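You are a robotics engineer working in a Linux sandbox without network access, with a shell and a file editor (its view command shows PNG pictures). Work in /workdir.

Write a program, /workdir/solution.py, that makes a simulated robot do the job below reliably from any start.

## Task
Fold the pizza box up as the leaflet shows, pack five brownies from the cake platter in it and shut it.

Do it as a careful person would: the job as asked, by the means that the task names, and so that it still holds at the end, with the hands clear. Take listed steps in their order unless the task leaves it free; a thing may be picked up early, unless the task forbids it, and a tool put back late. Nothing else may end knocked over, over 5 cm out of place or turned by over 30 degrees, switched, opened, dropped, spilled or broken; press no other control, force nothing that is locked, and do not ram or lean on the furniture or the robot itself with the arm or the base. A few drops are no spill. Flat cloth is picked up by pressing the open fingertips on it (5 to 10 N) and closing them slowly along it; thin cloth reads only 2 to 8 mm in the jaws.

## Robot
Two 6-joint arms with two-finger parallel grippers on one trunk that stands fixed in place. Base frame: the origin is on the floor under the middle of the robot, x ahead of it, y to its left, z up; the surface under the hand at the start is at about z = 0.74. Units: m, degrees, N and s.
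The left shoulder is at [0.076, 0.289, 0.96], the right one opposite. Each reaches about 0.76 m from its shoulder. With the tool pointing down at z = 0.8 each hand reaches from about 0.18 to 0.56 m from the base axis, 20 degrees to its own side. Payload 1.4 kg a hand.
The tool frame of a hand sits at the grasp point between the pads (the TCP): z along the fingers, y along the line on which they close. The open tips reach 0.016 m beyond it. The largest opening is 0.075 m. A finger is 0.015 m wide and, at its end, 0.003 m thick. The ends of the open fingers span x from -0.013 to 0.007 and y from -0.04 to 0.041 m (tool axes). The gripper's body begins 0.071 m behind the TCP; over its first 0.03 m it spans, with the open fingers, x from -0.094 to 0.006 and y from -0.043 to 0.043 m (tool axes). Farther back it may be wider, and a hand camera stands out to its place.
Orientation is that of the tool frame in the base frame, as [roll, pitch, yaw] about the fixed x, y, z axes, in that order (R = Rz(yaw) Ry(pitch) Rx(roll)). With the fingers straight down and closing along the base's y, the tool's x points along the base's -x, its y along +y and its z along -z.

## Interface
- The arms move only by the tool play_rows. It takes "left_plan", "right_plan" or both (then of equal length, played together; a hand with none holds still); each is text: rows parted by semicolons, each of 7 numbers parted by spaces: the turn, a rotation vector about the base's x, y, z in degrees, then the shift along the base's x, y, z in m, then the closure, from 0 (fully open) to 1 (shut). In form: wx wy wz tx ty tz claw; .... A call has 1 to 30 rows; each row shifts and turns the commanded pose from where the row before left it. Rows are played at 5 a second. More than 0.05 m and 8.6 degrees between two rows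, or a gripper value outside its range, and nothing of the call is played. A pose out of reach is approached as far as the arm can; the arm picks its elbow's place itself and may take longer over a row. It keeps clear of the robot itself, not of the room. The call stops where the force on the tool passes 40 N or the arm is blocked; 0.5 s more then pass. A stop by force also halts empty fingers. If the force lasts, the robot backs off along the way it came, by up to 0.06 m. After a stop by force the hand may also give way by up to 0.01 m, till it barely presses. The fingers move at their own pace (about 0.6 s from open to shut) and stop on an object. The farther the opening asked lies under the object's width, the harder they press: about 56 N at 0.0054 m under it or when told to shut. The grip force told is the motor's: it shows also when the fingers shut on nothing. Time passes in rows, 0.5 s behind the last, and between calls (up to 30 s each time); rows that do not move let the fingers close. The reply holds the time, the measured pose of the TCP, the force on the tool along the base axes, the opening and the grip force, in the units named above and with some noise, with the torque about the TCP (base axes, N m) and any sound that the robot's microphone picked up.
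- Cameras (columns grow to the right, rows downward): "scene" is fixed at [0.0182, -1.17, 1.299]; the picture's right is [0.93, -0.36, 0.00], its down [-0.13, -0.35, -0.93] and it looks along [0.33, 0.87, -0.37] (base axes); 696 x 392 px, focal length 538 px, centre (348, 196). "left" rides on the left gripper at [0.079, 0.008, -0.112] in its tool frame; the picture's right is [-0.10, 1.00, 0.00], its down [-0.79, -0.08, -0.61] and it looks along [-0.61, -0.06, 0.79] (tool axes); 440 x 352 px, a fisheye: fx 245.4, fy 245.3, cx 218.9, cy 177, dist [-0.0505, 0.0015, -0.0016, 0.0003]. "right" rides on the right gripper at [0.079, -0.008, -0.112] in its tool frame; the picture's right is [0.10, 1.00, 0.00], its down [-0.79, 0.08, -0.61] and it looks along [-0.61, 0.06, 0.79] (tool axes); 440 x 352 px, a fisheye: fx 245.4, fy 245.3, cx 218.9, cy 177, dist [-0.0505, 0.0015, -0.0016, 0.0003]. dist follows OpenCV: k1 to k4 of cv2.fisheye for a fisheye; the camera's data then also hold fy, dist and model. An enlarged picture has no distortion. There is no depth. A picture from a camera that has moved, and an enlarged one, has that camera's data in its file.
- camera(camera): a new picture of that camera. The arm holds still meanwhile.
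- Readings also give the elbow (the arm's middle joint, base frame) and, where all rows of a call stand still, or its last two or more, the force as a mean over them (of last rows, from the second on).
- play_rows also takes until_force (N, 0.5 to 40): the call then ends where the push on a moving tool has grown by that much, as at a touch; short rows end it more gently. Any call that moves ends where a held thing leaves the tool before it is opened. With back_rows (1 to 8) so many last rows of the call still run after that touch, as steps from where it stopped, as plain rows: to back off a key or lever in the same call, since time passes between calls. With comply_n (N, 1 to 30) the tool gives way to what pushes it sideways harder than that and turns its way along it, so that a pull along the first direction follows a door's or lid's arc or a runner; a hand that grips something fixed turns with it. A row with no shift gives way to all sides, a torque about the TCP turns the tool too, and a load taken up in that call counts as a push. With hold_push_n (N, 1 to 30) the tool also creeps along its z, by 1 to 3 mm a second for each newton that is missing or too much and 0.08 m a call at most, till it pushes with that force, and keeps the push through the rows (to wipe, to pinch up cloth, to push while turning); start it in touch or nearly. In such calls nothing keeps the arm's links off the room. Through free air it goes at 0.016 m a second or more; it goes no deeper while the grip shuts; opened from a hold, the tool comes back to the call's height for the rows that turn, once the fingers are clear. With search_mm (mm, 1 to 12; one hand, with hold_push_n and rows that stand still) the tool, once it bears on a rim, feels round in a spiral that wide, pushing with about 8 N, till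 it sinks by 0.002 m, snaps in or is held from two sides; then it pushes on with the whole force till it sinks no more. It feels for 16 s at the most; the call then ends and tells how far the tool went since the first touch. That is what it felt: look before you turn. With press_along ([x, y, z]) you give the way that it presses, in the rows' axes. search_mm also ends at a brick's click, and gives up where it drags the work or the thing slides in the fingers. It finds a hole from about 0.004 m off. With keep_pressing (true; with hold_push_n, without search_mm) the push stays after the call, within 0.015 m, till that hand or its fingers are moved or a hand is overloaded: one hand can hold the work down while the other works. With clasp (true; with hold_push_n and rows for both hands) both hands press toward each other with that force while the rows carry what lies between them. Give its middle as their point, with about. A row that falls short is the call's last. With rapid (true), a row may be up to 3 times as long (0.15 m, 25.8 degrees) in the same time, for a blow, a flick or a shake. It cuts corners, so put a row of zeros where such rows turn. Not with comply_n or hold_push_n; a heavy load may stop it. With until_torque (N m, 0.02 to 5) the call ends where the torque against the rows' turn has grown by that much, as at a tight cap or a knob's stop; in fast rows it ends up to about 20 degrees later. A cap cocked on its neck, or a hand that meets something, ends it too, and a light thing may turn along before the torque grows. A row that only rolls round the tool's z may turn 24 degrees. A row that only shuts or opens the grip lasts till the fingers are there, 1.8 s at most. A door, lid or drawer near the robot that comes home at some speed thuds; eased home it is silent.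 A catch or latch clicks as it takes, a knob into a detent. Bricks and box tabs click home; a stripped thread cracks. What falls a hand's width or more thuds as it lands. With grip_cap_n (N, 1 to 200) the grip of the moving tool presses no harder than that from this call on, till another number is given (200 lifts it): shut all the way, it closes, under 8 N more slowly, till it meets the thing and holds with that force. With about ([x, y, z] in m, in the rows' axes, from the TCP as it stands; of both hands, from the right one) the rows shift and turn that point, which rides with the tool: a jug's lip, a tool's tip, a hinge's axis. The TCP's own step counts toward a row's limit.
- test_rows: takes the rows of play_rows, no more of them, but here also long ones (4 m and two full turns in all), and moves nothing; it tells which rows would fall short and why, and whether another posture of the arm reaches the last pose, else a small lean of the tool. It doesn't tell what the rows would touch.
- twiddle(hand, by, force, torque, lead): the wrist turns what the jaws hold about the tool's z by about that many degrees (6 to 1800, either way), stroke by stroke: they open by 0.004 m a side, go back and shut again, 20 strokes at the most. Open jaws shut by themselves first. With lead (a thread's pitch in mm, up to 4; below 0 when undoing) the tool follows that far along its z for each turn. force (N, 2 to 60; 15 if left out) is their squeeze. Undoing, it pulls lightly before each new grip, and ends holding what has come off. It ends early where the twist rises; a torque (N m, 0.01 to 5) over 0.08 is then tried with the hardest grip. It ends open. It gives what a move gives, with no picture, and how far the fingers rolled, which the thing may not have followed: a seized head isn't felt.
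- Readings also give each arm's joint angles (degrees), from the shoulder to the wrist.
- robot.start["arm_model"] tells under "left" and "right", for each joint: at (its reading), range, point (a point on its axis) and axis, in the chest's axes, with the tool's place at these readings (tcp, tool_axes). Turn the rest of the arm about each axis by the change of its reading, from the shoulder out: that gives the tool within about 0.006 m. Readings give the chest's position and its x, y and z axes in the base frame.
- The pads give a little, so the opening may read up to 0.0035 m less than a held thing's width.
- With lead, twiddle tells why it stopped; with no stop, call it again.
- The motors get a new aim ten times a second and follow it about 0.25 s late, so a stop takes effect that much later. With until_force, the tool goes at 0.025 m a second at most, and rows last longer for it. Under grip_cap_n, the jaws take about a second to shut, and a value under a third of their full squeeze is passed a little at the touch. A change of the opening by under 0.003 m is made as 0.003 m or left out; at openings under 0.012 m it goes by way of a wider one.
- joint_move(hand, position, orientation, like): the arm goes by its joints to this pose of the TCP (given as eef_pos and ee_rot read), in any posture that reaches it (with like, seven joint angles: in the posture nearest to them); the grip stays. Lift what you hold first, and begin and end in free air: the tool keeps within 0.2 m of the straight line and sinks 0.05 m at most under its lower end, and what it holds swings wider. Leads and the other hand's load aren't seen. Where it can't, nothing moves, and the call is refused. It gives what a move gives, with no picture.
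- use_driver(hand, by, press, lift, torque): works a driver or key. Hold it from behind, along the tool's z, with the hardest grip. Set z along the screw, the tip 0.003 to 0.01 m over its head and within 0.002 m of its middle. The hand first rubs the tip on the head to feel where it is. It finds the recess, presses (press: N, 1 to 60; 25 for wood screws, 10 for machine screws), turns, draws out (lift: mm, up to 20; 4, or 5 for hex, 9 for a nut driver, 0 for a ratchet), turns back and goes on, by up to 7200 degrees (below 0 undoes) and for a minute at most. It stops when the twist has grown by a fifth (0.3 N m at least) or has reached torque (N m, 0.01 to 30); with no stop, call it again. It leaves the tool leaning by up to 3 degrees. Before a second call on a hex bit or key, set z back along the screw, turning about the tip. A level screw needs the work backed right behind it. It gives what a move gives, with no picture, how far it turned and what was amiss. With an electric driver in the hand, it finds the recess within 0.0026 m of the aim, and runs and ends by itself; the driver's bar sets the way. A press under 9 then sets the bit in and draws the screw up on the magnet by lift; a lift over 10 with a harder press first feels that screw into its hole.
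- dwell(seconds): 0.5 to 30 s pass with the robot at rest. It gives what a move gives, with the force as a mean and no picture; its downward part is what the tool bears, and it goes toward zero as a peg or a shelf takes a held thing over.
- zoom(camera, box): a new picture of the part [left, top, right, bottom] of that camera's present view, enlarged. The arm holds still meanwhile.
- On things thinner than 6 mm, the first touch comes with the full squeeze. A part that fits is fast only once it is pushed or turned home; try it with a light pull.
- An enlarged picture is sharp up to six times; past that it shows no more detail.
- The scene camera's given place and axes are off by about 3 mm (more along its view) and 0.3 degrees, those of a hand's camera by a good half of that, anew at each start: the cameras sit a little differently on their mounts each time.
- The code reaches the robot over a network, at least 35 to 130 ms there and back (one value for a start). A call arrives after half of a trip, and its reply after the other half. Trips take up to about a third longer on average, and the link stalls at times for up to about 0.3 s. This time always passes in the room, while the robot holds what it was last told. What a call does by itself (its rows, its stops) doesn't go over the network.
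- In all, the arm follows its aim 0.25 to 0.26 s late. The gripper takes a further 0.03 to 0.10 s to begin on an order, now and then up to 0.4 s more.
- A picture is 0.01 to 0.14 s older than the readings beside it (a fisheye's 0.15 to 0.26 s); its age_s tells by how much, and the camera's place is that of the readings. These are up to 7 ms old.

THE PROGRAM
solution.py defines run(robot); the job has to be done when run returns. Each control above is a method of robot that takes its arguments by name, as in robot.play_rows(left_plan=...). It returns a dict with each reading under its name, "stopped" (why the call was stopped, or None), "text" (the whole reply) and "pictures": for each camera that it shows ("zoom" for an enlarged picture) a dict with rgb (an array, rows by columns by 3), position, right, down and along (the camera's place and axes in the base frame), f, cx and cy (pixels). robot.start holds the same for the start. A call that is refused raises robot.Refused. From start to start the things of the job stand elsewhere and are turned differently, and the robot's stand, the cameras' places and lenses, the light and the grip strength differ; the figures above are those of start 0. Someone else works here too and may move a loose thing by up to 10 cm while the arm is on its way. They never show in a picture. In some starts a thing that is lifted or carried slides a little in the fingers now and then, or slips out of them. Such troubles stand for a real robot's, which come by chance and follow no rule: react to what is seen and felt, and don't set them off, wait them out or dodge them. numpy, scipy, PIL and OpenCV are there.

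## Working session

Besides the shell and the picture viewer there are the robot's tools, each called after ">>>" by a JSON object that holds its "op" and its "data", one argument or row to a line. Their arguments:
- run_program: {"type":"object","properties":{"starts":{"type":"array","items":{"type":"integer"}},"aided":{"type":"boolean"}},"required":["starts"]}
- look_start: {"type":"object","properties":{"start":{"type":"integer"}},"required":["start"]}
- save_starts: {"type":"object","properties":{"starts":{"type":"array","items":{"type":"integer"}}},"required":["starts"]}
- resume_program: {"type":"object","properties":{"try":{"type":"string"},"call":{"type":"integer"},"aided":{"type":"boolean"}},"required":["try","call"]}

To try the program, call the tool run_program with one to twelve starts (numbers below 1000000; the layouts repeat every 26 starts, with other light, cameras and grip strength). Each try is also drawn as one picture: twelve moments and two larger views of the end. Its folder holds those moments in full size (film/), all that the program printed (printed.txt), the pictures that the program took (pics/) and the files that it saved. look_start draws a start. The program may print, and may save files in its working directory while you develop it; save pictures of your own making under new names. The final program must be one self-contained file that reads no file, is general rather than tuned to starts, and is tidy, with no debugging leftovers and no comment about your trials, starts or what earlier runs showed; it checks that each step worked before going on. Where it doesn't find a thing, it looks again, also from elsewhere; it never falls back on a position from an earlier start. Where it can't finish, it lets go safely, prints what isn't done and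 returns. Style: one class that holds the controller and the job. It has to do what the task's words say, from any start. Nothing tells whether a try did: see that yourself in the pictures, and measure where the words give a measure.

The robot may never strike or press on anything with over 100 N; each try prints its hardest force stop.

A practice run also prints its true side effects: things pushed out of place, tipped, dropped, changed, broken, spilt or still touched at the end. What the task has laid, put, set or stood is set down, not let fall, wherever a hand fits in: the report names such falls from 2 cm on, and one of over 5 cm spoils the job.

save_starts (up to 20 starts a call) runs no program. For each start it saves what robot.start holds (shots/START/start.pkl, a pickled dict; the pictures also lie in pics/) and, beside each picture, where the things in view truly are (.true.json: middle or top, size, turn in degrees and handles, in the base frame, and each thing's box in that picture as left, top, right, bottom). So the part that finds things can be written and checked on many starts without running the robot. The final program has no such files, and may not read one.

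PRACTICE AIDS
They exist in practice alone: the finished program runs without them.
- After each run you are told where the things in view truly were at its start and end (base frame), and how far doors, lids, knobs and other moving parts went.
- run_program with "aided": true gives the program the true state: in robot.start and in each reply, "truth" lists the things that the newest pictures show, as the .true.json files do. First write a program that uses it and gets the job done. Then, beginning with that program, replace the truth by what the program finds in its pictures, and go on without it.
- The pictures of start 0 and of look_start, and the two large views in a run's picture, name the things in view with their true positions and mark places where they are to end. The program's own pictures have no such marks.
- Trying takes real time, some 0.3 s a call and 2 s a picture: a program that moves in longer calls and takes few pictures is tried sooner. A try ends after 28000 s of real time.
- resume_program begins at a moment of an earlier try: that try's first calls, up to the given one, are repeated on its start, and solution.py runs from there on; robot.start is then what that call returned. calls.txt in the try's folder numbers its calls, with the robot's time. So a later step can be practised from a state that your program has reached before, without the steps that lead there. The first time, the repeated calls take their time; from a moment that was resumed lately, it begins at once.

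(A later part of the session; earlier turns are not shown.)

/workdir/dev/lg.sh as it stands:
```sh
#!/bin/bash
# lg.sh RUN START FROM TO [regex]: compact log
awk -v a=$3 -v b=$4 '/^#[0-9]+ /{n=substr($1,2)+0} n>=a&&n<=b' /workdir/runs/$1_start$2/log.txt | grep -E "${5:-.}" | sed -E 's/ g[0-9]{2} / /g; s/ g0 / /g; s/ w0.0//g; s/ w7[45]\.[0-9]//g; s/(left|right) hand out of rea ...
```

```bash
cd /workdir; W=120 dev/lg.sh 068 2 94 122 pinch; W=120 dev/lg.sh 068 18 158 168 pinch; diff <(sed -n '/def pinch(self/,/return held/p' /tmp/src_20/e_two.py) <(sed -n '/def pinch(self/,/return held/p' src/e_two.py)
```

```text
#96 pinch |l -22,177,17 F0,0,1 
#97 pinch FW=-0 |l -23,178,2 F1,1,15 
#98 pinch |l -23,179,1 g1 F1,-3,24 
#99 pinch B365,4,0.0 |l -24,178,1 w71.7 g4 F-0,-1,24 
#100 pinch |l -27,162,20 w52.2 F-0,3,24 
#101 pinch |l -20,175,87 F1,1,-1 
#102 pinch SEE l ok 0.78 117 est 378,1,-0.9 IW~5(0)±4 fS~78(76)±2 fFE~-6(-6)±1 fBE~-5(-6)±2 nS~75(76)±1 nBE~-5(-1)±4
#105 pinch |l -23,176,16 F-1,0,1 
#106 pinch |l -24,178,2 F-1,-0,16 
#107 pinch |l -23,179,1 F0,-3,23 
#108 pinch B365,6,0.0 |l -24,177,2 w68.3 g5 F0,-1,24 
#109 pinch |l -27,162,19 w49.3 F-1,2,23 
#110 pinch |l -20,175,87 F1,-1,-1 
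#111 pinch SEE l ok 0.79 118 est 379,3,-0.8 IW~5(0)±4 fS~78(76)±1 fFE~-6(-6)±1 fBE~-5(-6)±1 nS~75(76)±1 nBE~-5(-1)±4
#114 pinch |l -21,176,17 F-0,1,-0 
#115 pinch |l -25,178,3 F0,0,17 
#116 pinch |l -24,179,2 F1,-2,24 
#117 pinch |l -25,179,1 F1,-6,22 
#118 pinch B365,7,0.0 |l -25,179,2 w72.1 g6 F1,-1,23 
#119 pinch |l -28,163,20 w52.2 F-0,2,23 
#120 pinch |l -21,175,87 F1,-0,-0 
#121 pinch SEE l ok 0.77 115 est 378,5,-1.0 IW~5(0)±5 fS~79(76)±1 fFE~-6(-6)±1 fBE~-5(-6)±1 nS~74(76)±1 nBE~-5(-1)±4
#160 pinch |l -19,176,18 w73.1 F-0,-1,1 
#161 pinch |l -23,177,14 w73.1 F-0,0,0 
#162 pinch B376,-7,-3.0 |l -22,180,-2 w73.1 F0,-0,11 
#163 pinch |l -21,180,-5 w73.3 g1 F-0,-2,18 
#164 pinch |l -22,180,-5 w73.3 g1 F-0,-4,17 
#165 pinch B375,-4,-3.0 WT=1 |l -21,181,-4 w58.1 g9 F2,2,18 
#166 pinch B376,-7,-3.0 IW=31 WT=10 |l -24,174,15 w48.1 g7 F-1,7,16 
#167 pinch B376,-9,-3.0 IW=10 WT=0 |l -20,177,89 F0,-0,0 
#168 pinch SEE l ok 0.77 117 est 372,-1,-1.8 IW~5(10)±3 fS~81(81)±1 fFE~-2(-5)±1 fBE~-5(-5)±2 nS~75(75)±1 nFE~-6(-3)±1 n
2c2,3
<         """Lift a panel's edge: catch it with the outer fingertip, and lean the hand over on the inner one."""
---
>         """Lift a panel's edge: catch it with the outer fingertip, and lean the hand over on the inner one.
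>         Tells whether the edge stayed in the jaws."""
5c6
<         catch, hold = (7, 4.5) if hinge in WALL else (14, 14) if rest < 7 else (10, 10)      # a light grip bends the wall's top
---
>         catch, hold = (6, 3.2) if hinge in WALL else (14, 14)             # a light grip bends the wall's top
9c10
<         tilt = (-2.2 - np.degrees(self.in_box(hand, TIP)[1][2, 1]) * np.sign(tool[:, 1] @ PANELS[hinge].outward)) * (rest < 7)
---
>         tilt = -2.2 - np.degrees(self.in_box(hand, TIP)[1][2, 1]) * np.sign(tool[:, 1] @ PANELS[hinge].outward)
11,12c12,13
<         for _ in range(3 * (rest < 7)):                    # tilt on till the outer finger, too, bears on the table
<             if self.reading[hand + '_ft_torque'] @ self.box_frame()[1] @ crease < -0.028 * self.reading[hand + '_contact_force'][2]:
---
>         for _ in range(4):                                 # tilt on till the outer finger, too, bears on the table
>             if self.reading[hand + '_ft_torque'] @ self.box_frame()[1] @ crease < -0.02 * self.reading[hand + '_contact_force'][2]:
19c20
<         asked = np.maximum(widths - 0.008 - 0.004 * share, 0.046)
---
>         asked = widths - 0.008 - (0.004 if hinge in WALL else 0.012) * share
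21a23
>         held = self.width(hand) > asked[-1] + 0.005
24c26
<         self.expect(hinge, max(rest, 0) + 12, 12)
---
>         self.expect(hinge, *((max(rest + 3, 19 if hinge in SIDES else 10), 3) if held else (max(rest, 7), 4.9)))
26,191c28
< 
<     # ------------------------------------------------------------ the sides
< 
<     @staticmethod
<     def side_choices(phases, side, pitches=(0, 12, 25)):
<         """Ways to work on a side: with either hand, somewhere along it, the tool leaning toward the hand's own side."""
<         return [Choice(15 * abs(along) + 0.08 * pitch + (yaw == 90 * SIDE[hand]), hand,
<                        partial(phases, side, along, turn(X, -SIDE[hand] * pitch) @ attitude(yaw)))
<                 for hand, along, yaw, pitch in product(HANDS, (0, 0.035, -0.035, 0.07, -0.07), (90, -90), pitches)]
< 
<     def side_way(self, side, along, tool, angle, depth, moment=0, press=2):
<         """The shut jaws hold a side at an angle, their tips so far from its crease."""
<         panel = PANELS[side]
<         swing = turn(cross(panel.outward, Z), angle - 90)
<         way = self.way(panel.hinge + along * Y + CARD / 2 * Z + depth * swing[:, 2], swing @ tool, 0, force=-press * Z)
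<         return way._replace(wrench=way.wrench + np.r_[NONE, moment * self.box_frame()[1] @ cross(panel.outward, Z)])
< 
<     def grip_phases(self, side, along, tool):
<         """Waypoints to come astride of a side whose edge is off the table, and to shut the jaws, which stands it up."""
<         panel, rest = PANELS[side], self.angle(side)
<         edge, height = BREADTH[side] * cos(rest) + 0.01, np.clip(BREADTH[side] * sin(rest) - 0.019, 0.004, 0.02)
< 
<         bear = np.interp(rest, (30, 60), (6, 0))
< 
<         def at(share, up=0.0, press=0):
<             width = share * min(edge + 0.02, OPEN)
<             return self.way(panel.hinge + along * Y + (0.003 + share * (edge - 0.003)) * panel.outward + (height + up) * Z,
<                             turn(cross(Z, panel.outward), 4 * share) @ tool, width,
<                             TIP + np.sign(tool[:, 1] @ panel.outward) * width / 2 * Y, -press * Z)
< 
<         return [[at(1, 0.09), at(1, 0.04), at(1)], [at(share, press=bear) for share in np.linspace(7 / 8, 0, 8)]
<                 + [self.side_way(side, along, tool, 90, height + 0.004, press=bear)]]
< 
<     def twist_side_phases(self, side, along, tool, depth=0.02):
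<         """Waypoints to turn a gripped side over till its ears meet the floor, and to stand it up again."""
<         at = partial(self.side_way, side, along, tool, depth=depth)
<         return [[at(angle, moment=np.interp(angle, (90, 125, 150), (0.1, 0.25, 0.5))) for angle in np.linspace(90, 150, 7)],
<                 [at(angle) for angle in (130, 110, 90)]]
< 
<     def grip_side(self, choice):
<         """Take hold of a side and tell whether that worked."""
<         hand, (above, shut) = choice.hand, choice.phases()
<         self.settle({hand: above[1:2]}, 0.003)
<         self.move({hand: above[2:]}, step=0.02, still=1)
<         self.move({hand: shut[:-1]}, grip_cap_n=30)
<         self.move({hand: shut[-1:]}, still=2, grip_cap_n=200)
<         self.disturb(0.006, 2)
<         if self.layers(hand) == 1:
<             self.aim[hand] = self.side_way(*choice.phases.args, 90, self.depth(hand))._replace(wrench=shut[-1].wrench)
<             self.move({hand: [self.side_way(*choice.phases.args, 90, self.depth(hand))]})
<             return True
<         self.release(hand)
<         self.expect(choice.phases.args[0], self.angle(choice.phases.args[0]) + 10, 12)
<         return False
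< 
<     def depth(self, hand):
<         """How far the fingertips are over the crease of the upright side that they grip."""
<         return self.in_box(hand, TIP)[0][2] - CARD / 2
< 
<     def layers(self, hand):
<         """How many layers of card a hand's shut jaws hold."""
<         return np.searchsorted([0.001, 0.0036, 0.009], self.width(hand))
< 
<     def twist_side(self, side, then):
<         """Grip a side, turn it over so far that it springs back upright, and leave the box ready for what comes then."""
<         places, effort = self.places()
<         grips = [grip for grip in self.side_choices(self.grip_phases, side) if self.plan([grip])[0] > -8] or self.side_choices(self.grip_phases, side)
<         twists = [grip._replace(phases=partial(self.twist_side_phases, *grip.phases.args)) for grip in grips]
<         twist = self.plan(twists, places, effort)[1]
<         grip = self.arrange([grips[twists.index(twist)]._replace(cost=-8)])
<         if self.grip_side(grip):
<             depth = self.depth(grip.hand)
<             self.take_along(grip.hand, [twist])
<             over, back = twist.phases(depth=depth)
<             self.move({grip.hand: over}, still=3)
<             self.move({grip.hand: back}, still=1)
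<             self.expect(side, 80, 4)
<             if self.layers(grip.hand) == 1:
<                 self.take_along(grip.hand, then)
<             else:
<                 self.expect(side, 65, 18)
<             self.release(grip.hand)
<             for ear in EARS:
<                 if PANELS[ear].parent == side:
<                     self.expect(ear, -15, 12)
<         self.look(grip.hand)
< 
<     def fold_sides(self):
<         """The side comes first whose edge is best within reach, and that lets the other one be brought there."""
<         sides = SIDES[::1 if self.table_edge < 0.205 else -1]
<         pinches = [self.side_choices(self.pinch_phases, side, (0,)) for side in sides]
<         for side, choices, then in zip(sides, pinches, (pinches[1], self.wall_choices())):
<             for _ in range(9):
<                 if self.angle(side) < 16:
<                     self.pinch(self.arrange(choices))
<                 elif self.angle(side) < 71:
<                     self.twist_side(side, then)
<             if self.angle(side) < 66:
<                 raise GiveUp('the %s does not stay up' % side)
< 
<     # ------------------------------------------------------------ the ears
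< 
<     def posed(self, name, angles):
<         """Rotation and shift that take a panel from the flat blank into the box frame, with some hinges at these angles."""
<         folds = self.state[FOLDS].copy()
<         folds[[HINGES.index(hinge) for hinge in angles]] = np.radians(list(angles.values()))
<         return (part[NAMES.index(name)] for part in fold_blank(folds))
< 
<     def behind(self, ear, angle, tool, lever, off, push):
<         """The waypoint at which the shut fingers touch the back of an ear, so far from its crease."""
<         panel, (rotation, shift) = PANELS[ear], self.posed(ear, {ear: angle})
<         tip, back = rotation @ (panel.hinge + lever * panel.outward) + shift, -rotation[:, 2]
<         tip[2] = max(tip[2] + np.interp(angle, (-10, 30), (0.008, 0)), 0.02)
<         normals, distances = finger_faces(0)
<         edge = (RIM_POINT[RIM_PANEL == NAMES.index(ear)] @ rotation.T + shift - tip) @ tool + TIP
<         rates = normals @ (back @ tool)
<         crossings = (edge @ normals.T - distances) / np.where(np.abs(rates) < 1e-6, 1e-6, rates)
<         enter, leave = np.where(rates > -1e-6, crossings, -1).max(1), np.where(rates > -1e-6, 1, crossings).min(1)
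<         clear = max([np.abs(back @ tool) @ vec(0.008, 0.003, 0), *leave[leave > enter]])
<         return self.way(tip + (clear + CARD / 2 + off) * back, tool, 0, force=-push * back)
< 
<     def ear_phases(self, ear, pitch):
<         """Waypoints to come down behind an ear, to push it right over, and to let it spring back."""
<         start, sense, end = self.angle(ear), np.sign(PANELS[ear].hinge[:2]).prod(), EAR_PUSH[ear.split()[1]]
< 
<         def at(angle, off=0.0, push=0.0):
<             yaw = np.interp(angle, (-25, 5, 30, 150), (0, -25, -25, 5) if 'near' in ear else (0, 0, 0, 25))
<             lever = min(np.interp(angle, (70, 130), (0.054, 0.049)), np.interp(angle - start, (-4, 0, 25), (0.026, 0.042, 0.054)))
<             return self.behind(ear, angle, turn(Y, -pitch) @ attitude(sense * yaw), lever, off, push)
< 
<         down = at(start - np.clip(2 * self.doubt(ear), 4, 20), 0.009)
<         return [[lifted(down, 0.08), lifted(down, 0.04), down],
<                 [at(angle, push=np.interp(angle - start, (0, 30, 190), (0.3, 0.9, 1.9))) for angle in np.linspace(start, end, end // 12)],
<                 [at(0.85 * end, 0.003), at(0.7 * end, 0.006), at(0.58 * end, 0.009), lifted(at(0.58 * end, 0.009), 0.08)]]
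< 
<     def fold_ear(self, ear):
<         """Push an ear in with one hand, while the other holds the box down."""
<         hand = 'left' if 'front' in ear else 'right'
<         if hand in self.bracing:
<             self.let_go()
<         choices = [Choice(0.15 * pitch, hand, partial(self.ear_phases, ear, pitch)) for pitch in (0, 12, 24)]
<         above, over, back = self.arrange(choices, braced=True).phases()
<         self.settle({hand: above[1:2]}, 0.004)
<         self.move({hand: above[2:] + over}, step=0.025, still=2)
<         self.settle({hand: back}, 0.03)
<         self.disturb(0.003, 1)
<         self.expect(ear, EAR_PUSH[ear.split()[1]] / 2, 20)
<         self.look(hand)
< 
<     def fold_ears(self):
<         for ear in EARS * 3:
<             if self.angle(ear) < 0.4 * EAR_PUSH[ear.split()[1]]:
<                 self.fold_ear(ear)
<         if min(map(self.angle, EARS)) < 45:
<             raise GiveUp('an ear does not stay folded in')
< 
<     def inspect(self, guesses):
<         """Look at the whole box from above, and measure the hinges that have a guess (angle, spread) anew."""
<         self.let_go()
<         self.glide('left', self.way(vec(0, 0.13, 0.15), attitude(-80), OPEN))
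<         for hinge, guess in guesses.items():
<             self.expect(hinge, *guess)
<         self.look('left')
<         for hinge in guesses:
<             if self.doubt(hinge) > 5:
<                 self.expect(hinge, self.angle(hinge), 4.5)
---
>         return held
```

```bash
cd /workdir; for d in runs/062_*; do n=${d##*start}; echo == $n; grep -E "^#" $d/log.txt | grep -v SEE | sed -E 's/ t[0-9]+ [a-z_]+:[0-9]+//; s/ +/ /g; s/\|l //' | cut -c1-80 | tail -7 | head -6; done; ls /tmp/*.py -t | head -20
```

```text
== 0
#33 -9,221,10 w0.0 g42 F-1,1,-0 
#34 IW=9 WT=19 FW=1 -8,203,19 w0.0 g42 F0,8,1 
#35 IW=17 WT=60 FW=9 -9,165,58 w0.0 g42 F-3,5,2 
#36 FW=0 IW=3 WT=48 -10,113,62 w0.0 g42 F-3,2,0 
#37 WT=45 -6,170,4 w0.0 g42 F1,1,1 
#38 WT=55 IW=6 FW=3 -7,154,1 w0.0 g42 F-1,4,1 
== 13
#60 -9,221,9 w0.0 g43 F0,0,-1 
#61 IW=6 WT=23 -9,205,20 w0.0 g42 F-0,7,1 
#62 IW=13 WT=70 FW=8 -9,160,58 w0.0 g42 F-1,4,3 
#63 FW=0 WT=45 IW=-1 -9,105,63 w0.0 g43 F-3,2,-0 
#64 IW=1 WT=48 FW=2 -6,172,10 w0.0 g43 F-1,1,1 
#65 IW=2 WT=59 FW=-0 -8,160,5 w0.0 g42 F0,7,4 
== 21
#34 -8,218,10 w0.0 g43 F-2,-1,0 
#35 IW=10 WT=19 -9,203,18 w0.0 g43 F-1,6,1 
#36 IW=17 WT=59 FW=9 -10,164,58 w0.0 g43 F-2,5,2 
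#37 FW=0 IW=4 WT=46 -11,106,59 w0.0 g42 F-0,-0,-0 
#38 -6,171,6 w0.0 g43 F0,0,1 
#39 WT=55 IW=6 FW=2 -6,155,-0 w0.0 g43 F-0,4,1 
== 23
#2 B452,36,-7.0 |r -129,-505,224 w75.0 g0 F1,0,-0 
#3 -150,-62,203 w75.0 g0 F0,1,-1 
#5 -149,8,203 w75.0 g0 F0,-1,-0 
#7 -153,164,214 w75.0 g0 F1,0,0 
#9 -143,-91,184 w75.0 g0 F-1,2,0 
#11 -64,129,183 w75.0 g0 F2,-1,0 
== 3
#43 -7,219,9 w0.0 g44 F0,0,-0 
#44 IW=8 WT=20 FW=3 -9,198,21 w0.0 g44 F1,6,1 
#45 IW=15 WT=64 FW=8 -9,160,57 w0.0 g45 F-1,4,2 
#46 FW=0 IW=2 WT=51 -11,108,59 w0.0 g45 F-2,1,0 
#47 WT=48 -9,169,1 w0.0 g45 F2,0,-1 
#48 WT=56 IW=4 FW=1 -9,150,0 w0.0 g44 F0,3,-0 
== 5
#43 -8,218,10 w0.0 g38 F-1,-0,-0 
#44 IW=8 WT=25 FW=1 -10,199,21 w0.0 g38 F-0,5,0 
#45 B426,-2,1.0 IW=15 WT=63 FW=10 -12,162,57 w0.0 g38 F-3,5,2 
#46 FW=3 IW=2 WT=45 -10,110,63 w0.0 g39 F-3,2,-0 
#47 WT=44 -5,171,7 w0.0 g39 F2,0,-1 
#48 IW=4 WT=57 FW=0 -6,158,4 w0.0 g39 F1,5,2 
== 7
#40 -8,221,11 w0.0 g39 F-0,1,1 
#41 IW=8 WT=18 FW=3 -7,202,22 w0.0 g39 F2,6,1 
#42 IW=16 WT=61 FW=8 -8,164,58 w0.0 g39 F-1,3,2 
#43 FW=0 IW=3 WT=48 -9,111,61 w0.0 g39 F-1,1,-0 
#44 WT=45 -8,172,4 w0.0 g39 F2,2,-1 
#45 WT=55 IW=5 FW=3 -7,154,3 w0.0 g38 F1,5,-0 
== 8
#41 -8,220,11 w0.0 g42 F-0,0,2 
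#42 B284,-111,-9.0 tilt2 IW=4 WT=9 BW=1 FW=1 nBE=1 -8,178,26 w0.0 g43 F0,0,-1 
#43 B284,-116,-9.0 BW=0 -6,143,52 w0.0 g42 F-1,1,0 
#44 -6,103,59 w0.0 g42 F1,-1,1 
#45 -7,172,5 w0.0 g42 F-1,0,1 
#46 B280,-136,-9.0 FW=0 -9,149,2 w0.0 g42 F-0,1,0 
/tmp/job.py
/tmp/x4.py
/tmp/x3.py
/tmp/p1.py
/tmp/v4.py
/tmp/x2.py
/tmp/e5.py
/tmp/v3.py
/tmp/v2.py
/tmp/v1.py
/tmp/job_19.py
/tmp/s19.py
/tmp/p.py
/tmp/c1.py
/tmp/s18.py
/tmp/t.py
/tmp/s17.py
/tmp/s16.py
/tmp/s14.py
/tmp/s15.py
```

```bash
cd /workdir; for n in 0 13 21 3 5 7; do echo == $n; grep -E "^#" runs/062_start$n/log.txt | grep -v SEE | tail -22 | grep -E "pinch" | sed -E 's/ t[0-9]+ [a-z_]+:[0-9]+//; s/ +/ /g; s/\|l //' | cut -c1-80 | tail -6; done; cat src/c_move.py | sed -n 1,194p
```

```text
== 0
#19 -21,137,15 w74.9 g0 F-0,1,1 
#20 -21,141,1 w74.9 g0 F0,0,15 
#21 -21,141,2 w74.9 g0 F1,-2,23 
#22 B428,-38,3.0 -23,141,2 w67.7 g6 F-1,1,24 
#23 B428,-39,3.0 IW=16 WT=28 -23,144,6 w59.8 g7 F-1,5,22 
#24 IW=2 WT=9 -20,136,86 w74.9 g0 F2,-1,-0 
== 13
#46 -23,141,-2 w75.0 g0 F0,-0,14 
#47 -23,141,-2 w75.0 g0 F1,-1,21 
#48 -23,141,-2 w75.0 g0 F1,-5,18 
#49 B409,-24,-1.0 -24,145,-2 w66.8 g4 F1,-1,19 
#50 B410,-27,-1.0 IW=14 WT=32 -27,150,-1 w53.0 g7 F-1,6,18 
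#51 B410,-28,-1.0 IW=-1 WT=11 -22,137,87 w75.0 g0 F1,0,-0 
== 21
#20 -24,138,1 w75.0 g0 F-1,-0,15 
#21 -22,138,1 w75.0 g0 F2,-2,23 
#22 -22,139,1 w75.0 g0 F1,-4,22 
#23 B449,-24,0.0 -23,141,0 w69.5 g10 F-0,-0,22 
#24 B449,-26,0.0 IW=17 WT=28 -25,143,4 w60.9 g5 F-2,5,23 
#25 IW=2 WT=9 -21,137,85 w75.0 g0 F2,-0,0 
== 3
#23 -19,140,3 w75.0 g0 F2,-3,22 
#24 B380,-85,-15.0 -20,141,3 w67.5 g7 F1,-1,22 
#25 B380,-87,-15.0 IW=15 WT=29 -20,142,7 w59.4 g7 F0,3,22 
#26 IW=1 WT=10 -19,139,89 w75.0 g0 F3,-0,-0 
== 5
#31 -21,139,1 w74.8 g0 F2,-1,15 
#32 -21,139,1 w75.1 g1 F2,-1,22 
#33 -21,139,1 w74.8 g1 F1,-5,20 
#34 B425,1,1.0 -22,141,1 w65.9 g8 F-0,-1,20 
#35 B426,-1,1.0 IW=15 WT=36 -23,147,4 w54.8 g6 F-2,5,20 
#36 IW=1 WT=13 -20,136,86 w75.1 g0 F2,-0,-1 
== 7
#28 -21,138,17 w74.9 g0 F-0,1,-0 
#29 -22,139,5 w75.0 g0 F2,-0,16 
#30 -23,139,4 w74.9 g0 F-1,-3,24 
#31 B446,150,0.0 -22,139,5 w68.6 g5 F1,0,24 
#32 B447,149,0.0 IW=16 WT=29 -23,142,7 w60.8 g6 F-1,5,24 
#33 IW=2 WT=9 -24,138,85 w75.0 g0 F-1,-1,-1 

    def snap(self, hand):
        """A picture from a hand's camera, without its colour cast: the gripper's body, at the bottom, is grey."""
        picture = self.robot.camera(camera=hand)['pictures'][hand]
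        grey = picture['rgb'][300:, 170:280].mean((0, 1))
        gain = self.gain.setdefault(hand, grey.mean() / grey)
        return {**picture, 'rgb': np.clip(picture['rgb'] * gain, 0, 255).astype(np.uint8)}

    def balance(self, hand, picture):
        """Set the colours of a hand's camera so that the flat blank has the usual colour of card."""
        view = self.from_above(hand, picture, CARD, self.state[BOX][:2] - (0.09, 0.25), (36, 70), 0.005)
        _, warmth, light = colour_planes(view)
        card = view[(warmth > 0.17) & (light > 2 * DARK)]
        if len(card) > 300:
            self.gain[hand] *= CARD_COLOUR / np.median(card, 0)

    def overhead(self, hand, x, y, height, yaw, pitch):
        """Take a hand to a view of the table; y and yaw are given as for the left hand."""
        self.glide(hand, Way(vec(x, y * SIDE[hand], TABLE + height), attitude(yaw * SIDE[hand], pitch), OPEN, np.zeros(6)))

    def look(self, hand):
        """Find the box from where the hand is, or else from farther off."""
        for view in (None, (0.28, 0.1, 0.22, 0, -6), (0.3, 0.25, 0.23, -40, -3), (0.3, 0, 0.2, -20, 0), (0.4, 0.2, 0.2, -70, 0)):
            if view:
                self.let_go()
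                self.overhead(hand, *view)
            picture = self.snap(hand)
            if self.observe(hand, picture):
                return picture
        raise GiveUp('the box is not to be seen')

    # ------------------------------------------------------------ what the arms can reach

    def way(self, point, tool, width, tip=TIP, force=NONE, at=None):
        """A waypoint, given in the box frame: the tool's point tip is there, and pushes with force (or at does)."""
        origin, axes = self.box_frame()
        tool = axes @ tool
        arm, force = np.broadcast_arrays(tool @ (tip if at is None else at), force @ axes.T)
        return Way(origin + point @ axes.T - tool @ tip, tool, width, np.concatenate([force, cross(arm, force)], -1))

    def carried(self, way, place):
        """The waypoint as it would be if the box stood at this place (x, y, yaw)."""
        swing = spin((place[..., 2:] - self.state[BOX][2]) * Z)
        return Way(place * [1, 1, 0] + TABLE * Z + apply(swing, way.tcp - self.box_frame()[0]), swing @ way.tool, way.width,
                   np.concatenate([apply(swing, way.wrench[..., :3]), apply(swing, way.wrench[..., 3:])], -1))

    def motor_angles(self, hand, way):
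        """The joints' readings at a waypoint, how far the command must lie beyond them, and the reach to spare."""
        errors = self.state[ARM[hand]]
        q, spare = inverse(self.root[hand] + errors[12:15], way.tcp, way.tool)
        jacobian, weight = forward(self.root[hand], q)[2:4]
        give = apply(undo(jacobian), way.wrench) / STIFFNESS
        strain = np.linalg.norm(apply(jacobian[..., :3, :], give), axis=-1)
        give = give * (MOST_STRAIN / np.maximum(strain, MOST_STRAIN))[..., None]
        return q - errors[:6] - errors[6:12] * weight + FLEX * give, give, np.minimum(spare - 0.004, 0.4 * (0.125 - strain))

    def margin(self, hand, way):
        """How far a waypoint is within the arm's limits, in degrees of its joints or in mm."""
        q, give, spare = self.motor_angles(hand, way)
        tcp, tool, *_, forearm = forward(self.root[hand], q + give)
        hull = tcp[..., None, :] + HULL @ undo(tool)
        ledge = (outside(hull, *LEDGE) - LEDGE_GAP - 0.012 * (np.abs(hull[..., 1]) > 0.22)).min(-1)
        ledge = np.minimum(ledge, outside(hull - self.root[hand], *COLUMN).min(-1) - LEDGE_GAP)
        for points, gap in ((hull, 0.046), (forearm, 0.09)):
            ledge = np.minimum(ledge, np.linalg.norm(points[..., :2] - POLE, axis=-1).min(-1) - gap)
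        joints = [np.minimum(a - JOINT_RANGE[:, 0], JOINT_RANGE[:, 1] - a).min(-1) for a in (q, q + give)]
        elbow = np.minimum(q, q + give)[..., 2] - ELBOW_BEND - np.radians(8)
        return np.minimum(1000 * np.minimum(spare, ledge - self.shy[hand]), np.degrees(np.min([elbow, *joints], 0)))

    def leeway(self, way, points):
        """The gap in mm between a hand at a waypoint and points that are given in the box frame."""
        origin, axes = self.box_frame()
        local = (origin + np.r_[points, [-Z]] @ axes.T - way.tcp[..., None, :]) @ way.tool
        body = np.minimum(outside(local, vec(-0.044, 0, -0.13), vec(0.05, 0.06, 0.07)),
                          outside(local, vec(0.05, 0, -0.125), vec(0.05, 0.02, 0.025)))
        local[..., 1] = np.abs(np.abs(local[..., 1]) - np.asarray(way.width)[..., None] / 2)
        normals, distances = finger_faces(0)
        return 1000 * np.minimum((local @ normals.T - distances).max(-1), body).min(-1)

    # ------------------------------------------------------------ moving the arms

    def rebase(self, hand, width, stopped=False):
        """Take the arm's present pose as the start of its next move. After a stop the robot does so, too."""
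        q = inverse(self.root[hand], *self.read_pose(hand))[0]
        lag = 0 * q if stopped else inverse(self.root[hand], *self.command[hand])[0] - q
        self.lag[hand] = np.clip(lag, -2.5 * FRICTION_LAG, 2.5 * FRICTION_LAG)
        self.joints[hand], self.command[hand] = q, forward(self.root[hand], q + self.lag[hand])[:2]
        self.aim[hand] = Way(*self.true_pose(hand), width, np.zeros(6))

    def row_count(self, hand, way, step, by_joints):
        ends = sum(self.motor_angles(hand, stack([self.aim[hand], way]))[:2])
        tcp, tool = forward(self.root[hand], ends)[:2]
        swing = np.abs(ends[1] - ends[0]).max() / 0.23 if by_joints else np.linalg.norm(rotvec_of(tool[1] @ tool[0].T)) / 0.115
        return int(max(np.linalg.norm(tcp[1] - tcp[0]) / step, abs(way.width - self.aim[hand].width) / step, swing)) + 1

    def row(self, hand, way, share, by_joints):
        """The row that goes on to this share of the leg to a waypoint. It allows for the joints' give and friction."""
        start = self.aim[hand]
        tcp, width, wrench = (start[k] + share * (way[k] - start[k]) for k in (0, 2, 3))
        if by_joints:
            first, last = sum(self.motor_angles(hand, stack([start, way]))[:2])
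            q, give = first + (last - first) * (1 - np.cos(np.pi * share) + 2 * share) / 4, 0
        else:
            tool = spin(share * rotvec_of(way.tool @ start.tool.T)) @ start.tool
            q, give, _ = self.motor_angles(hand, Way(tcp, tool, width, wrench))
        lag, change = self.lag[hand], q - self.joints[hand]
        most = np.maximum(FRICTION_LAG, np.abs(lag) - 0.2 * np.abs(change))
        self.lag[hand] = np.clip(lag + 6 * change, -np.where(lag < 0, most, FRICTION_LAG), np.where(lag > 0, most, FRICTION_LAG))
        (from_tcp, from_tool), (tcp, tool) = self.command[hand], forward(self.root[hand], q + give + self.lag[hand])[:2]
        self.joints[hand], self.command[hand] = q, (tcp, tool)
        return np.r_[np.degrees(rotvec_of(tool @ from_tool.T)), tcp - from_tcp, np.clip(1 - width / OPEN, 0, 1)]

    def move(self, plans, step=0.035, still=0, by_joints=False, **options):
        """Play each hand's waypoints, in step with the other's. Tells whether they were played to their end."""
        rows, legs = [], []
        last = max(map(len, plans.values())) - 1
        for leg in range(last + 1):
            ends = {hand: ways[min(leg, len(ways) - 1)] for hand, ways in plans.items()}
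            count = max(self.row_count(hand, end, step, by_joints) for hand, end in ends.items())
            easing = [count - 0.25] * bool(still and leg == last)
            for share in np.r_[1:count, easing, count] / count:
                row = np.array([self.row(hand, end, share, by_joints) for hand, end in ends.items()])
                size = max(np.linalg.norm(row[:, :3], axis=1).max() / 8.5, np.linalg.norm(row[:, 3:6], axis=1).max() / 0.049)
                parts = int(size / (3 if by_joints else 1)) + 1
                rows += [row / ([parts] * 6 + [1])] * parts
                legs += [leg] * parts
            self.aim.update(ends)
        rows = np.array(rows + [rows[-1] * ([0] * 6 + [1])] * still)
        if still:                                          # the fingers answer sooner than the arm
            rows[1:, :, 6] = rows[:-1, :, 6].copy()
        for first in range(0, len(rows), 30):
            texts = {hand + '_plan': ';'.join(' '.join('%.5f' % value for value in row) for row in rows[first:first + 30, number])
                     for number, hand in enumerate(plans)}
            self.reading = self.robot.play_rows(**texts, **options, **({'rapid': True} if by_joints else {}))
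            self.clicks += self.reading['text'].count('click')
            stopped, short = self.reading['stopped'], re.search(r'out of reach[^(]*\(row (\d+)', self.reading['text'])
            if stopped:
                self.recover(plans)
                slipped = re.search(r'row (\d+).*held thing left', stopped)
                leg = legs[min(first + int(slipped.group(1)), len(legs)) - 1] if slipped else None
                return bool(slipped) and self.move({hand: ways[min(leg, len(ways) - 1):] for hand, ways in plans.items()},
                                                   step, still, by_joints, **options)
            if short:
                for number, hand in enumerate(plans):
                    self.take_back(hand, rows[first + int(short.group(1)) - 1:, number])
                return False
        return True

    def take_back(self, hand, rows):
        """Strike from the record of a hand's command the rows that were not played: all but a part of the first."""
        told = re.search(hand + r' hand out of reach(.*?)short by ([\d.]+) m and ([\d.]+) deg', self.reading['text'])
        lacking = np.hypot(float(told.group(2)), 0.002 * float(told.group(3))) if told else 0
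        rows[0] *= lacking / max(np.linalg.norm(rows[0, :6] * np.repeat([0.002, 1], 3)), lacking, 1e-6)
        self.shy[hand] += 0.001 * bool(told and 'meet the robot' in told.group(1))
        (tcp, tool), held = self.command[hand], self.aim[hand]
        for row in rows[::-1]:
            tcp, tool = tcp - row[3:6], spin(-np.radians(row[:3])) @ tool
        self.rebase(hand, held.width)
        self.command[hand], self.aim[hand] = (tcp, tool), self.aim[hand]._replace(wrench=held.wrench)

    def recover(self, moved):
        """After a stop, go on from where the arms are, and press on the box again."""
        for hand in HANDS:
            held = self.aim[hand]
            self.rebase(hand, held.width, stopped=True)
            if hand in self.bracing and hand not in moved:
                self.move({hand: [held._replace(tcp=self.aim[hand].tcp)]})

    def settle(self, plans, tolerance=0.002, **options):
        """Move through free air, and correct the last pose till it is met. Tells whether it nearly is."""
        for _ in range(3):
            if self.move(plans, still=1, **options):
                for hand, ways in plans.items():
                    self.rebase(hand, ways[-1].width)
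            miss = max(np.linalg.norm(self.aim[hand].tcp - ways[-1].tcp) for hand, ways in plans.items())
            if miss < tolerance:
                break
            plans, options = {hand: ways[-1:] for hand, ways in plans.items()}, {}
        return miss < max(tolerance, 0.005)

    def glide(self, hand, way, tolerance=0.02):
        """Travel to a waypoint in free air, over the top of the box. The other hand is parked first, if it is idle."""
        if OTHER[hand] not in self.bracing:
            self.park(OTHER[hand])
        return self.settle({hand: self.over_the_box(hand, way)}, tolerance, step=0.06, by_joints=True)

    def over_the_box(self, hand, way):
        height = TABLE + max(0.045 + self.rim()[:, 2].max(), 0.075)
        return [lifted(end, max(height - end.tcp[2], 0)) for end in (self.aim[hand], way) if end.tcp[2] < height - 0.01] + [way]

    def park(self, hand):
        spot = Way(vec(0.3, 0.45 * SIDE[hand], TABLE + 0.24), attitude(), OPEN, np.zeros(6))
        if np.linalg.norm(self.aim[hand].tcp - spot.tcp) > 0.03:
            self.settle({hand: self.over_the_box(hand, spot)}, 0.03, step=0.06, by_joints=True)
```

```bash
cd /workdir; python3 dev/pst.py 068 | cut -c1-220; W=110 dev/lg.sh 068 13 20 60 "pinch|MARK" | grep -v SEE | head -30
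```

```text
068/13  D nr@492/-71 z0 w69,44>0 nr@490/-69 z0 w67,42>0 nr@488/-70 z0 w67,44>7 D nr@496/-68 z17 w46,75>7 nr@499/-68 z1 w67,56>24 T fl@383/+68 z-3 w67,45>11 fl@377/+34 z-2 w68,43>16 fl@368/+70 z-3 w60,46>19 T OKt315
068/18  nl@405/+69 z-1 w67,43>0 nl@403/+35 z-1 w66,43>0 nl@401/+34 z-1 w66,42>9 nl@407/+35 z-1 w63,49>23 T fl@370/+69 z-3 w64,42>9 fl@363/+68 z-3 w62,38>10 fl@353/+68 z-3 w62,40>14 fl@342/+68 z-3 w64,47>17 T OKt276
068/2  fr@349/-34 z4 w66,43>18 fr@344/-35 z4 w68,54>31 T nl@365/+71 z2 w67,57>21 T OKt149
068/21  nr@450/-69 z4 w67,53>19 T fl@371/+70 z-2 w64,59>11 T OKt128
068/23  nl@450/+68 z1 w66,41>4 nl@449/+70 z1 w63,45>15 nl@452/+70 z1 w66,53>29 T fr@392/-70 z3 w68,47>9 fr@382/-69 z3 w67,52>20 T OKt200
068/6  fr@280/+2 z1 w66,42>14 fr@268/+1 z1 w64,46>25 T nr@359/+71 z2 w67,56>19 T OKt145
#27 pinch |r -113,-71,20 F0,0,0 
#28 pinch |r -119,-71,14 F-1,0,0 
#29 pinch |r -121,-71,3 F-1,-0,15 
#30 pinch |r -122,-70,1 F1,0,18 
#31 pinch |r -122,-70,0 F2,0,15 
#32 pinch |r -122,-70,-0 F2,1,15 
#33 pinch |r -122,-70,-1 F1,1,14 
#34 pinch |r -122,-70,-2 F0,1,14 
#35 pinch B492,-97,-7.0 |r -121,-70,-0 w68.8 F-4,-1,21 
#36 pinch |r -108,-73,17 w43.6 F-4,-1,21 
#37 pinch |r -117,-68,90 F-0,-0,-0 
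#41 pinch |r -114,-69,18 F-0,0,0 
#42 pinch |r -117,-70,16 F-1,-1,0 
#43 pinch |r -119,-71,3 F-1,-0,15 
#44 pinch |r -120,-70,2 F2,0,23 
#45 pinch |r -120,-70,1 F2,-1,21 
#46 pinch |r -120,-70,0 F1,-1,21 
#47 pinch |r -121,-70,-1 F0,0,20 
#48 pinch |r -121,-70,-1 F2,-0,20 
#49 pinch B490,-96,-7.0 |r -116,-71,-0 w67.2 F-3,-1,24 
#50 pinch |r -104,-73,17 w42.2 F-3,-3,18 
#51 pinch |r -114,-65,88 F2,0,-0 
#55 pinch |r -116,-70,17 F-0,0,1 
#56 pinch |r -120,-70,3 F-1,-0,16 
#57 pinch |r -120,-70,1 F2,-0,23 
#58 pinch |r -120,-70,1 F1,1,23 
#59 pinch |r -120,-70,0 F1,0,23 
#60 pinch |r -121,-71,-1 F1,-1,21 
```

```bash
cd /workdir; cat dev/rep/lab.py | cut -c1-260; cat /tmp/s19.py | cut -c1-260; cat /tmp/e5.py; cat dev/mk.sh
```

```text
# stage experiments in the replica, with an oracle in place of the pictures
import sys,os,time,io; os.environ['OMP_NUM_THREADS']=os.environ['OPENBLAS_NUM_THREADS']='1'
sys.path[:0]=['/workdir/dev/rep','/tmp']
import world, job, multiprocessing as mp
from job import *
cv2.setNumThreads(1); os.makedirs('/tmp/rep/x',exist_ok=True); os.chdir('/tmp/rep/x')
class Lab(Dev):
    NOISE=1.0; ANGLE=2.0
    def keep(s): pass
    def learn_fingertips(s,*a): pass
    def snap(s,hand): s.reading={**s.reading,**s.robot.camera(camera=hand)}; return s.reading['pictures'][hand]
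    def observe(s,hand,picture):
        if not s.w.blind: return super().observe(hand,picture)
        w,r=s.w,s.rng; o,R=w.box(); p=w.place(); tilt=np.arcsin(-R[2,1]); s.reset(TILT,tilt if s.state[TILT] else 0,0.01*(s.state[TILT]>0))
        o=o+R@(0.103*Y)-turn(Z,p[2])@(0.103*Y)
        s.reset(BOX,vec(*o[:2],np.radians(p[2]))+(s.bias+r.normal(size=3)*.6)*vec(.0012,.0012,.006)*s.NOISE,[.001,.001,.005])
        for h,a in w.angles().items():
            if s.doubt(h)>1 or abs(a-s.angle(h))>5: s.expect(h,a+r.normal()*s.ANGLE*(abs(a)>3),2)
        s.sighted.add(hand); s.say(s.head(),'SEE'); return True
    def jump(s,hand,way):
        q=s.motor_angles(hand,way)[0]; s.w.put_hand(hand,*forward(s.root[hand],q)[:2],way.width); s.w.advance(.1); s.reading=s.w.reply(); s.rebase(hand,way.width,True)
    def shot(s,text=''):
        if s.views is None: return
        im=np.concatenate([s.w.view(**v) for v in s.views],0); a=s.w.angles()
        for k,t in enumerate(('%.1f %s'%(s.w.t,text),' '.join('%s%.0f'%(n,s.A(n)) for n in s.show))): cv2.putText(im,t,(2,11+12*k),0,.38,(255,255,0),1)
        s.frames.append(im)
    def film(s,every,views,show):
        s.views,s.show=views,show; s.next=0
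        def hook(w):
            if every and w.t>=s.next: s.next=w.t+every; s.shot()
        s.w.hook=hook
    def save(s,cols=5,name='/tmp/a.png',pick=slice(None)):
        F=s.frames[pick]; F=F+[0*F[0]]*(-len(F)%cols); cv2.imwrite(name,np.concatenate([np.concatenate(F[i:i+cols],1) for i in range(0,len(F),cols)],0)[...,::-1])
    def A(s,*names): a=s.w.angles(); return vec(*[a[n] for n in HINGES if short(n) in names]) if len(names)>1 else [a[n] for n in HINGES if short(n)==names[0]][0]
    def peak(s,name):
        i=[short(n) for n in HINGES].index(name); v=np.degrees(s.w.peak[i]); s.w.peak[i]=-9; return v
def setup(seed,place=None,rests={},cls=None,log=False,blind=True,edge=None,**P):
    w=world.World(seed,blind=blind,**P); rests={[n for n in HINGES if short(n)==k][0]:v for k,v in rests.items()}
    if edge is not None:
        dx=edge-(w.m.geom('platter').pos[0]-.035)
        for g in ('table','platter'): w.m.geom(g).pos[0]+=dx
        for i in range(5): w.d.qpos[w.m.jnt_qposadr[w.m.body('b%d'%i).jntadr[0]]]+=dx
        w.m.bvh_aabb[w.m.body_bvhadr[0]:][:w.m.body_bvhnum[0],3]+=abs(dx)
    j=(cls or Lab)(w); j.w=w; j.rng=r=np.random.default_rng(seed+77); j.bias=r.normal(size=3); j.frames=[]; j.views=None
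    j.out=sys.stdout if log is True else open(log or '/dev/null','w')
    for h in HANDS:
        j.reset(ARM[h],w.err[h]+np.r_[np.zeros(12),r.normal(size=3)*.001*j.NOISE,np.zeros(6)],ARM_SPREAD*.1); j.jump(h,Way(vec(.3,.45*SIDE[h],.98),attitude(),OPEN,np.zeros(6)))
    if place is not None or rests: w.set_box(w.place() if place is None else vec(*place),rests); w.advance(.6)
    j.platter_edge=w.m.geom('platter').pos[0]-.036; j.table_edge=j.platter_edge-.35
    j.loose=[vec(*w.d.body('b%d'%i).xpos[:2],0,.9) for i in range(5)]
    b=w.blind; w.blind=True; j.observe('left',None); j.observe('right',None); w.blind=b; w.peak[:]=0; j.reading=w.reply(); return j
def _call(a):
    try: return _F(*a) if isinstance(a,tuple) else _F(a)
    except GiveUp as e: return 'GIVEUP %s'%e
def pmap(f,args):
    global _F; _F=f
    with mp.get_context('fork').Pool(2) as p: return p.map(_call,list(args),1)
def tips(j,h):
    p,R=j.w.tool(h); o,B=j.w.box(); w=j.w.d.qpos[j.w.fq[h]]
    return [((p+R@vec(-.001,k*(w[i]+.001),.016)-o)@B*1e3) for i,k in enumerate((1,-1))]
def con(j,least=.5,skip=('table',)):
    nm=lambda n:short(n) if n in HINGES else n.replace('left','L').replace('right','R')
    return ' '.join('%s/%s:%.0f'%(nm(a),nm(b),v) for (a,b),v in j.w.contacts(least).items() if not(('table' in (a,b) or 'platter' in (a,b)) and not(a[:4] in('left','righ') or b[:4] in('left','righ'))))
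def sweep(f,ranges,n,seed0=0,fmt='%5.2f',bins=4):
    """f(seed, params) -> score(s). Prints the mean score in each quarter of each parameter's range."""
    r=np.random.default_rng(seed0+5); K=[{k:(v[r.integers(len(v))] if isinstance(v,list) else r.uniform(*v)) for k,v in ranges.items()} for _ in range(n)]
    t=time.time(); R=pmap(f,[(seed0+i,k) for i,k in enumerate(K)]); ok=[i for i,x in enumerate(R) if not isinstance(x,str)]; S=np.array([R[i] for i in ok],float).reshape(len(ok),-1); K=[K[i] for i in ok]
    print('n',len(ok),'of',n,'mean',*[fmt%v for v in S.mean(0)],'%.0fs'%(time.time()-t)); pickle.dump((K,S,ok),open('/tmp/sweep.pkl','wb'))
    for k,v in ranges.items():
        b=np.array([v.index(x[k]) if isinstance(v,list) else int((x[k]-v[0])/(v[1]-v[0])*bins) for x in K]); m=len(v) if isinstance(v,list) else bins
        print('%-8s %-18s'%(k,str(v).replace(' ','')),' | '.join(' '.join(fmt%S[b==i,c].mean() for i in range(m) if (b==i).any()) for c in range(S.shape[1])),flush=True)
    return K,S
def vary(seed):
    r=np.random.default_rng(seed+999); return dict(imp=r.choice([.995,.998,.999]),impratio=r.choice([3,10,30]),density=r.uniform(.5,.85))
def marg(cond=lambda k,s,i:True,fmt='%5.2f',bins=4):
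    K,S,ok=pickle.load(open('/tmp/sweep.pkl','rb')); I=[n for n in range(len(K)) if cond(K[n],S[n],ok[n])]; K=[K[n] for n in I]; S=S[I]; print('n',len(I),'mean',*[fmt%v for v in S.mean(0)])
    for k in K[0]:
        v=[x[k] for x in K]; u=sorted(set(v),key=str if isinstance(v[0],str) else None); b=np.array([u.index(x) for x in v]) if len(u)<8 else np.argsort(np.argsort(v))*bins//len(v)
        print('%-8s %-18s'%(k,str(u).replace(' ','') if len(u)<8 else '%.3g..%.3g'%(u[0],u[-1])),' | '.join(' '.join(fmt%S[b==i,c].mean() for i in range(b.max()+1)) for c in range(S.shape[1])))
def section(j,text='',y0=30,y1=200,z1=125,k=1.15):
    """Side view (Y-Z) of the wall, the front ears and the left fingers."""
    w=j.w; o,B=w.box(); im=np.full((int(z1*k)+6,int((y1-y0)*k),3),255,np.uint8); px=lambda P:np.round(np.c_[(P[:,1]*1e3-y0)*k,(z1-P[:,2]*1e3)*k]*8).astype(np.int32)
    def geom(g,c,fill):
        m,d=w.m,w.d; t=m.geom_type[g]
        v=m.mesh_vert[m.mesh_vertadr[m.geom_dataid[g]]:][:m.mesh_vertnum[m.geom_dataid[g]]] if t==7 else m.geom_size[g]*np.array(list(product((-1,1),repeat=3)))
        H=cv2.convexHull(px((v@d.geom_xmat[g].reshape(3,3).T+d.geom_xpos[g]-o)@B))
        cv2.fillPoly(im,[H],c,cv2.LINE_AA,3) if fill else cv2.polylines(im,[H],True,c,1,cv2.LINE_AA,3)
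    for name,c,fill in (('floor',(200,170,120),1),('front wall',(200,120,0),1),('wall top',(0,0,0),1),('inner wall',(0,150,0),1),('far front ear',(255,0,0),0),('near front ear',(0,0,255),0),('leftf1',(90,90,90),0),('leftf-1',(90,90,90),0),('rightf1',(190,90,19
        for g in np.nonzero(w.m.geom_bodyid==w.m.body(name).id)[0]: geom(g,c,fill)
    a=j.A('FW','WT','IW'); cv2.putText(im,'%.0f %.0f %.0f E%.0f %.0f'%(*a,j.A('fFE'),j.A('nFE')),(2,10),0,.36,(0,0,0),1); cv2.putText(im,'%.1f S%.0f %.0f %s'%(w.t,j.A('fS'),j.A('nS'),text),(2,22),0,.36,(0,0,0),1); im[:,-1]=0; im[-1]=0; j.frames.append(im)
def cine(j,every,**k):
    j.next=j.w.t
    def hook(w):
        if w.t>=j.next: j.next=w.t+every; section(j,**k)
    j.w.hook=hook
def fresh(f,args):
    """Each call in a new fork, so that prepared worlds stay as they are."""
    global _F; _F=f
    with mp.get_context('fork').Pool(2,maxtasksperchild=1) as p: return p.map(_call,list(args),1)
def evolve(f,x,sigma,worlds,gens,pairs=24,rate=.5,name='/tmp/evo',fmt=lambda x:x.round(1).tolist()):
    """f(world, x) -> (score, extras...). Antithetic search; sigma 0 keeps an entry fixed."""
    r=np.random.default_rng(int(time.time())); x=np.array(x,float); sigma=np.array(sigma,float); v=0*x; t=time.time()
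    for g in range(gens):
        if os.path.exists(name+'.stop'): break
        E=r.normal(size=(pairs,)+x.shape); W=r.permutation(np.arange(max(pairs,worlds))%worlds)[:pairs]
        R=fresh(f,[(w,x+k*sigma*e) for w,e in zip(W,E) for k in (1,-1)]); n=max(len(a) for a in R if not isinstance(a,str)); R=np.array([[0]*n if isinstance(a,str) else a for a in R],float)
        d=R[0::2,0]-R[1::2,0]; d=np.clip(d/(np.abs(d).mean()+.05),-2.5,2.5); v=.4*v+rate*np.tensordot(d,E,1)/pairs; x=x+sigma*v
        print(g,'%.0fs'%(time.time()-t),R.mean(0).round(2),flush=True); np.save(name+'.npy',x)
    return x
exec(open('/workdir/dev/rep/lab.py').read())
KINDS='AAAmBBRR'
def prep(seed,log=False,kind=None):
    r=np.random.default_rng(seed); u=r.uniform; E=u(61,71); S=u(71,78); kind=kind or KINDS[seed%8]; FW=0
    WT,IW=dict(A=(u(8,14),u(0,3)),m=(u(5,10),u(5,11)),B=(u(0,2),u(9,14)),R=((38,66),(46,30),(5,45),(45,15),(25,50))[r.integers(5)])[kind]
    if kind=='R': FW=u(40,60); E=max(E,FW+22+u(0,12))
    j=setup(seed,(.37+u(-.025,.015),u(-.03,.03),u(-4,4)),dict(fS=S+u(-2,2)+1,nS=S+u(-2,2)+1,fFE=E+u(-3,3),nFE=E+u(-3,3),fBE=88,nBE=88,FW=FW,WT=WT,IW=IW),edge=.58,log=log,
            mu_card=u(.55,.9),mu_pad=u(.95,1.25),fw=u(.85,1.1),moment=u(1.1,1.4),band=u(.06,.13),soft=u(.27,.38),side=u(1.15,1.7),ear=u(1.05,1.5),**vary(seed))
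    j.jump('right',lifted(j.brace_way('right'),.02)); j.jump('left',lifted(j.wall_way(*COME[1]),.01)); j.brace('right')
    j.settle({'left':[j.wall_way(*COME[1])]},.002); j.clicks=0; return j
def ready(seed,**o):
    j=prep(seed,**o); j.stroke(HOOK,still=0); j.stroke(DUCK,.025,0); j.stroke(RAISE); j.stroke(SHIFT,.02,0); return j
full=lambda s:(tuple(s)+(0,0,-1)[len(s)-4:])
X0=np.array([full(s) for s in OVER+((78,68,38,52,1,-5),)+PRESS+HOLD+EASE+FOLD+DESCEND],float)
def rest(j,x,say=False,cycles=3,lock=False,film=0):
    T={}; p0=j.w.place()
    def note(t): T[t]=np.r_[j.A('FW','WT','IW'),j.A('fFE'),j.A('nFE'),j.A('fS'),j.A('nS'),j.inner_tip()[1:],1e3*np.hypot(*(j.w.place()-p0)[:2])]; say and print(t,T[t].round().astype(int),con(j).replace('floor/Rf-1','R')); film and section(j,t,y0=40,y1=170,z1=1
    j.stroke(x[:4],.008); note('over'); worst=0
    for n in range(cycles):
        j.stroke(x[4:5],.008); note('press'); j.stroke(x[5:7]); a=note('hold'); j.stroke(x[7:8]); e=note('ease'); j.stroke(x[8:10]); b=note('fold'); worst=max(worst,a[3],a[4],b[3],b[4])
        if j.inner_tip()[2]<44: break
    j.stroke(x[10:11],.008); a=note('desc'); g=a[0]>70 and a[1]+a[2]>115 and max(a[3:5])<105
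    if g:
        j.move({'left':[j.wall_way(80,22,2,22,-1,-6),j.wall_way(92,22,2,12,-2,-8)._replace(width=0)]},step=.008,still=4,grip_cap_n=20); a=note('shut'); g=j.width('left')<.022 and a[0]>80
        if g and lock: j.move({'left':[j.aim['left']]},still=4,grip_cap_n=35); j.lock(); note('lock')
    return .8*g+.2*g*min(a[1],70)/70-.08*n-.004*max(worst-115,0)-.012*min(max(a[-1]-4,0),25)+.1*(1-g)*min(a[:3].sum()/200,1),g,n,a[-1],j.clicks>1
if __name__=='__main__':
    W=[ready(s) for s in range(400,456)]
    R=np.array(fresh(lambda w:rest(W[w],X0),range(56)),float); print([(k,R[i::8,1].sum()) for i,k in enumerate(KINDS)],R.mean(0),flush=True)
    sg=np.tile([3,3,5,4,1,1.2,0],(len(X0),1)).astype(float); sg[:3,4:6]=.4
    evolve(lambda w,x:rest(W[w],x),X0,sg,56,200,pairs=28,rate=.6,name='/tmp/evo19')
class Exp(Dev):
    def FINGERTIP(s, h): return -s.width(h) / 2 * Y * (h == 'left' and s.stage == 4)
    def roll(s):
        s.rolls = getattr(s, 'rolls', 0) + 1
        if s.rolls > 2: raise GiveUp('two rolls failed')
        r = super().roll(); s.mark('roll'); return r
def run(robot): main(robot, lambda j: j.go(5), cls=Exp)
#!/bin/bash
cd /workdir; cat src/[a-y]_*.py dev/wrap.py $1 > solution.py; cp solution.py /tmp/job.py; python3 -m py_compile solution.py && rm -rf __pycache__
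```

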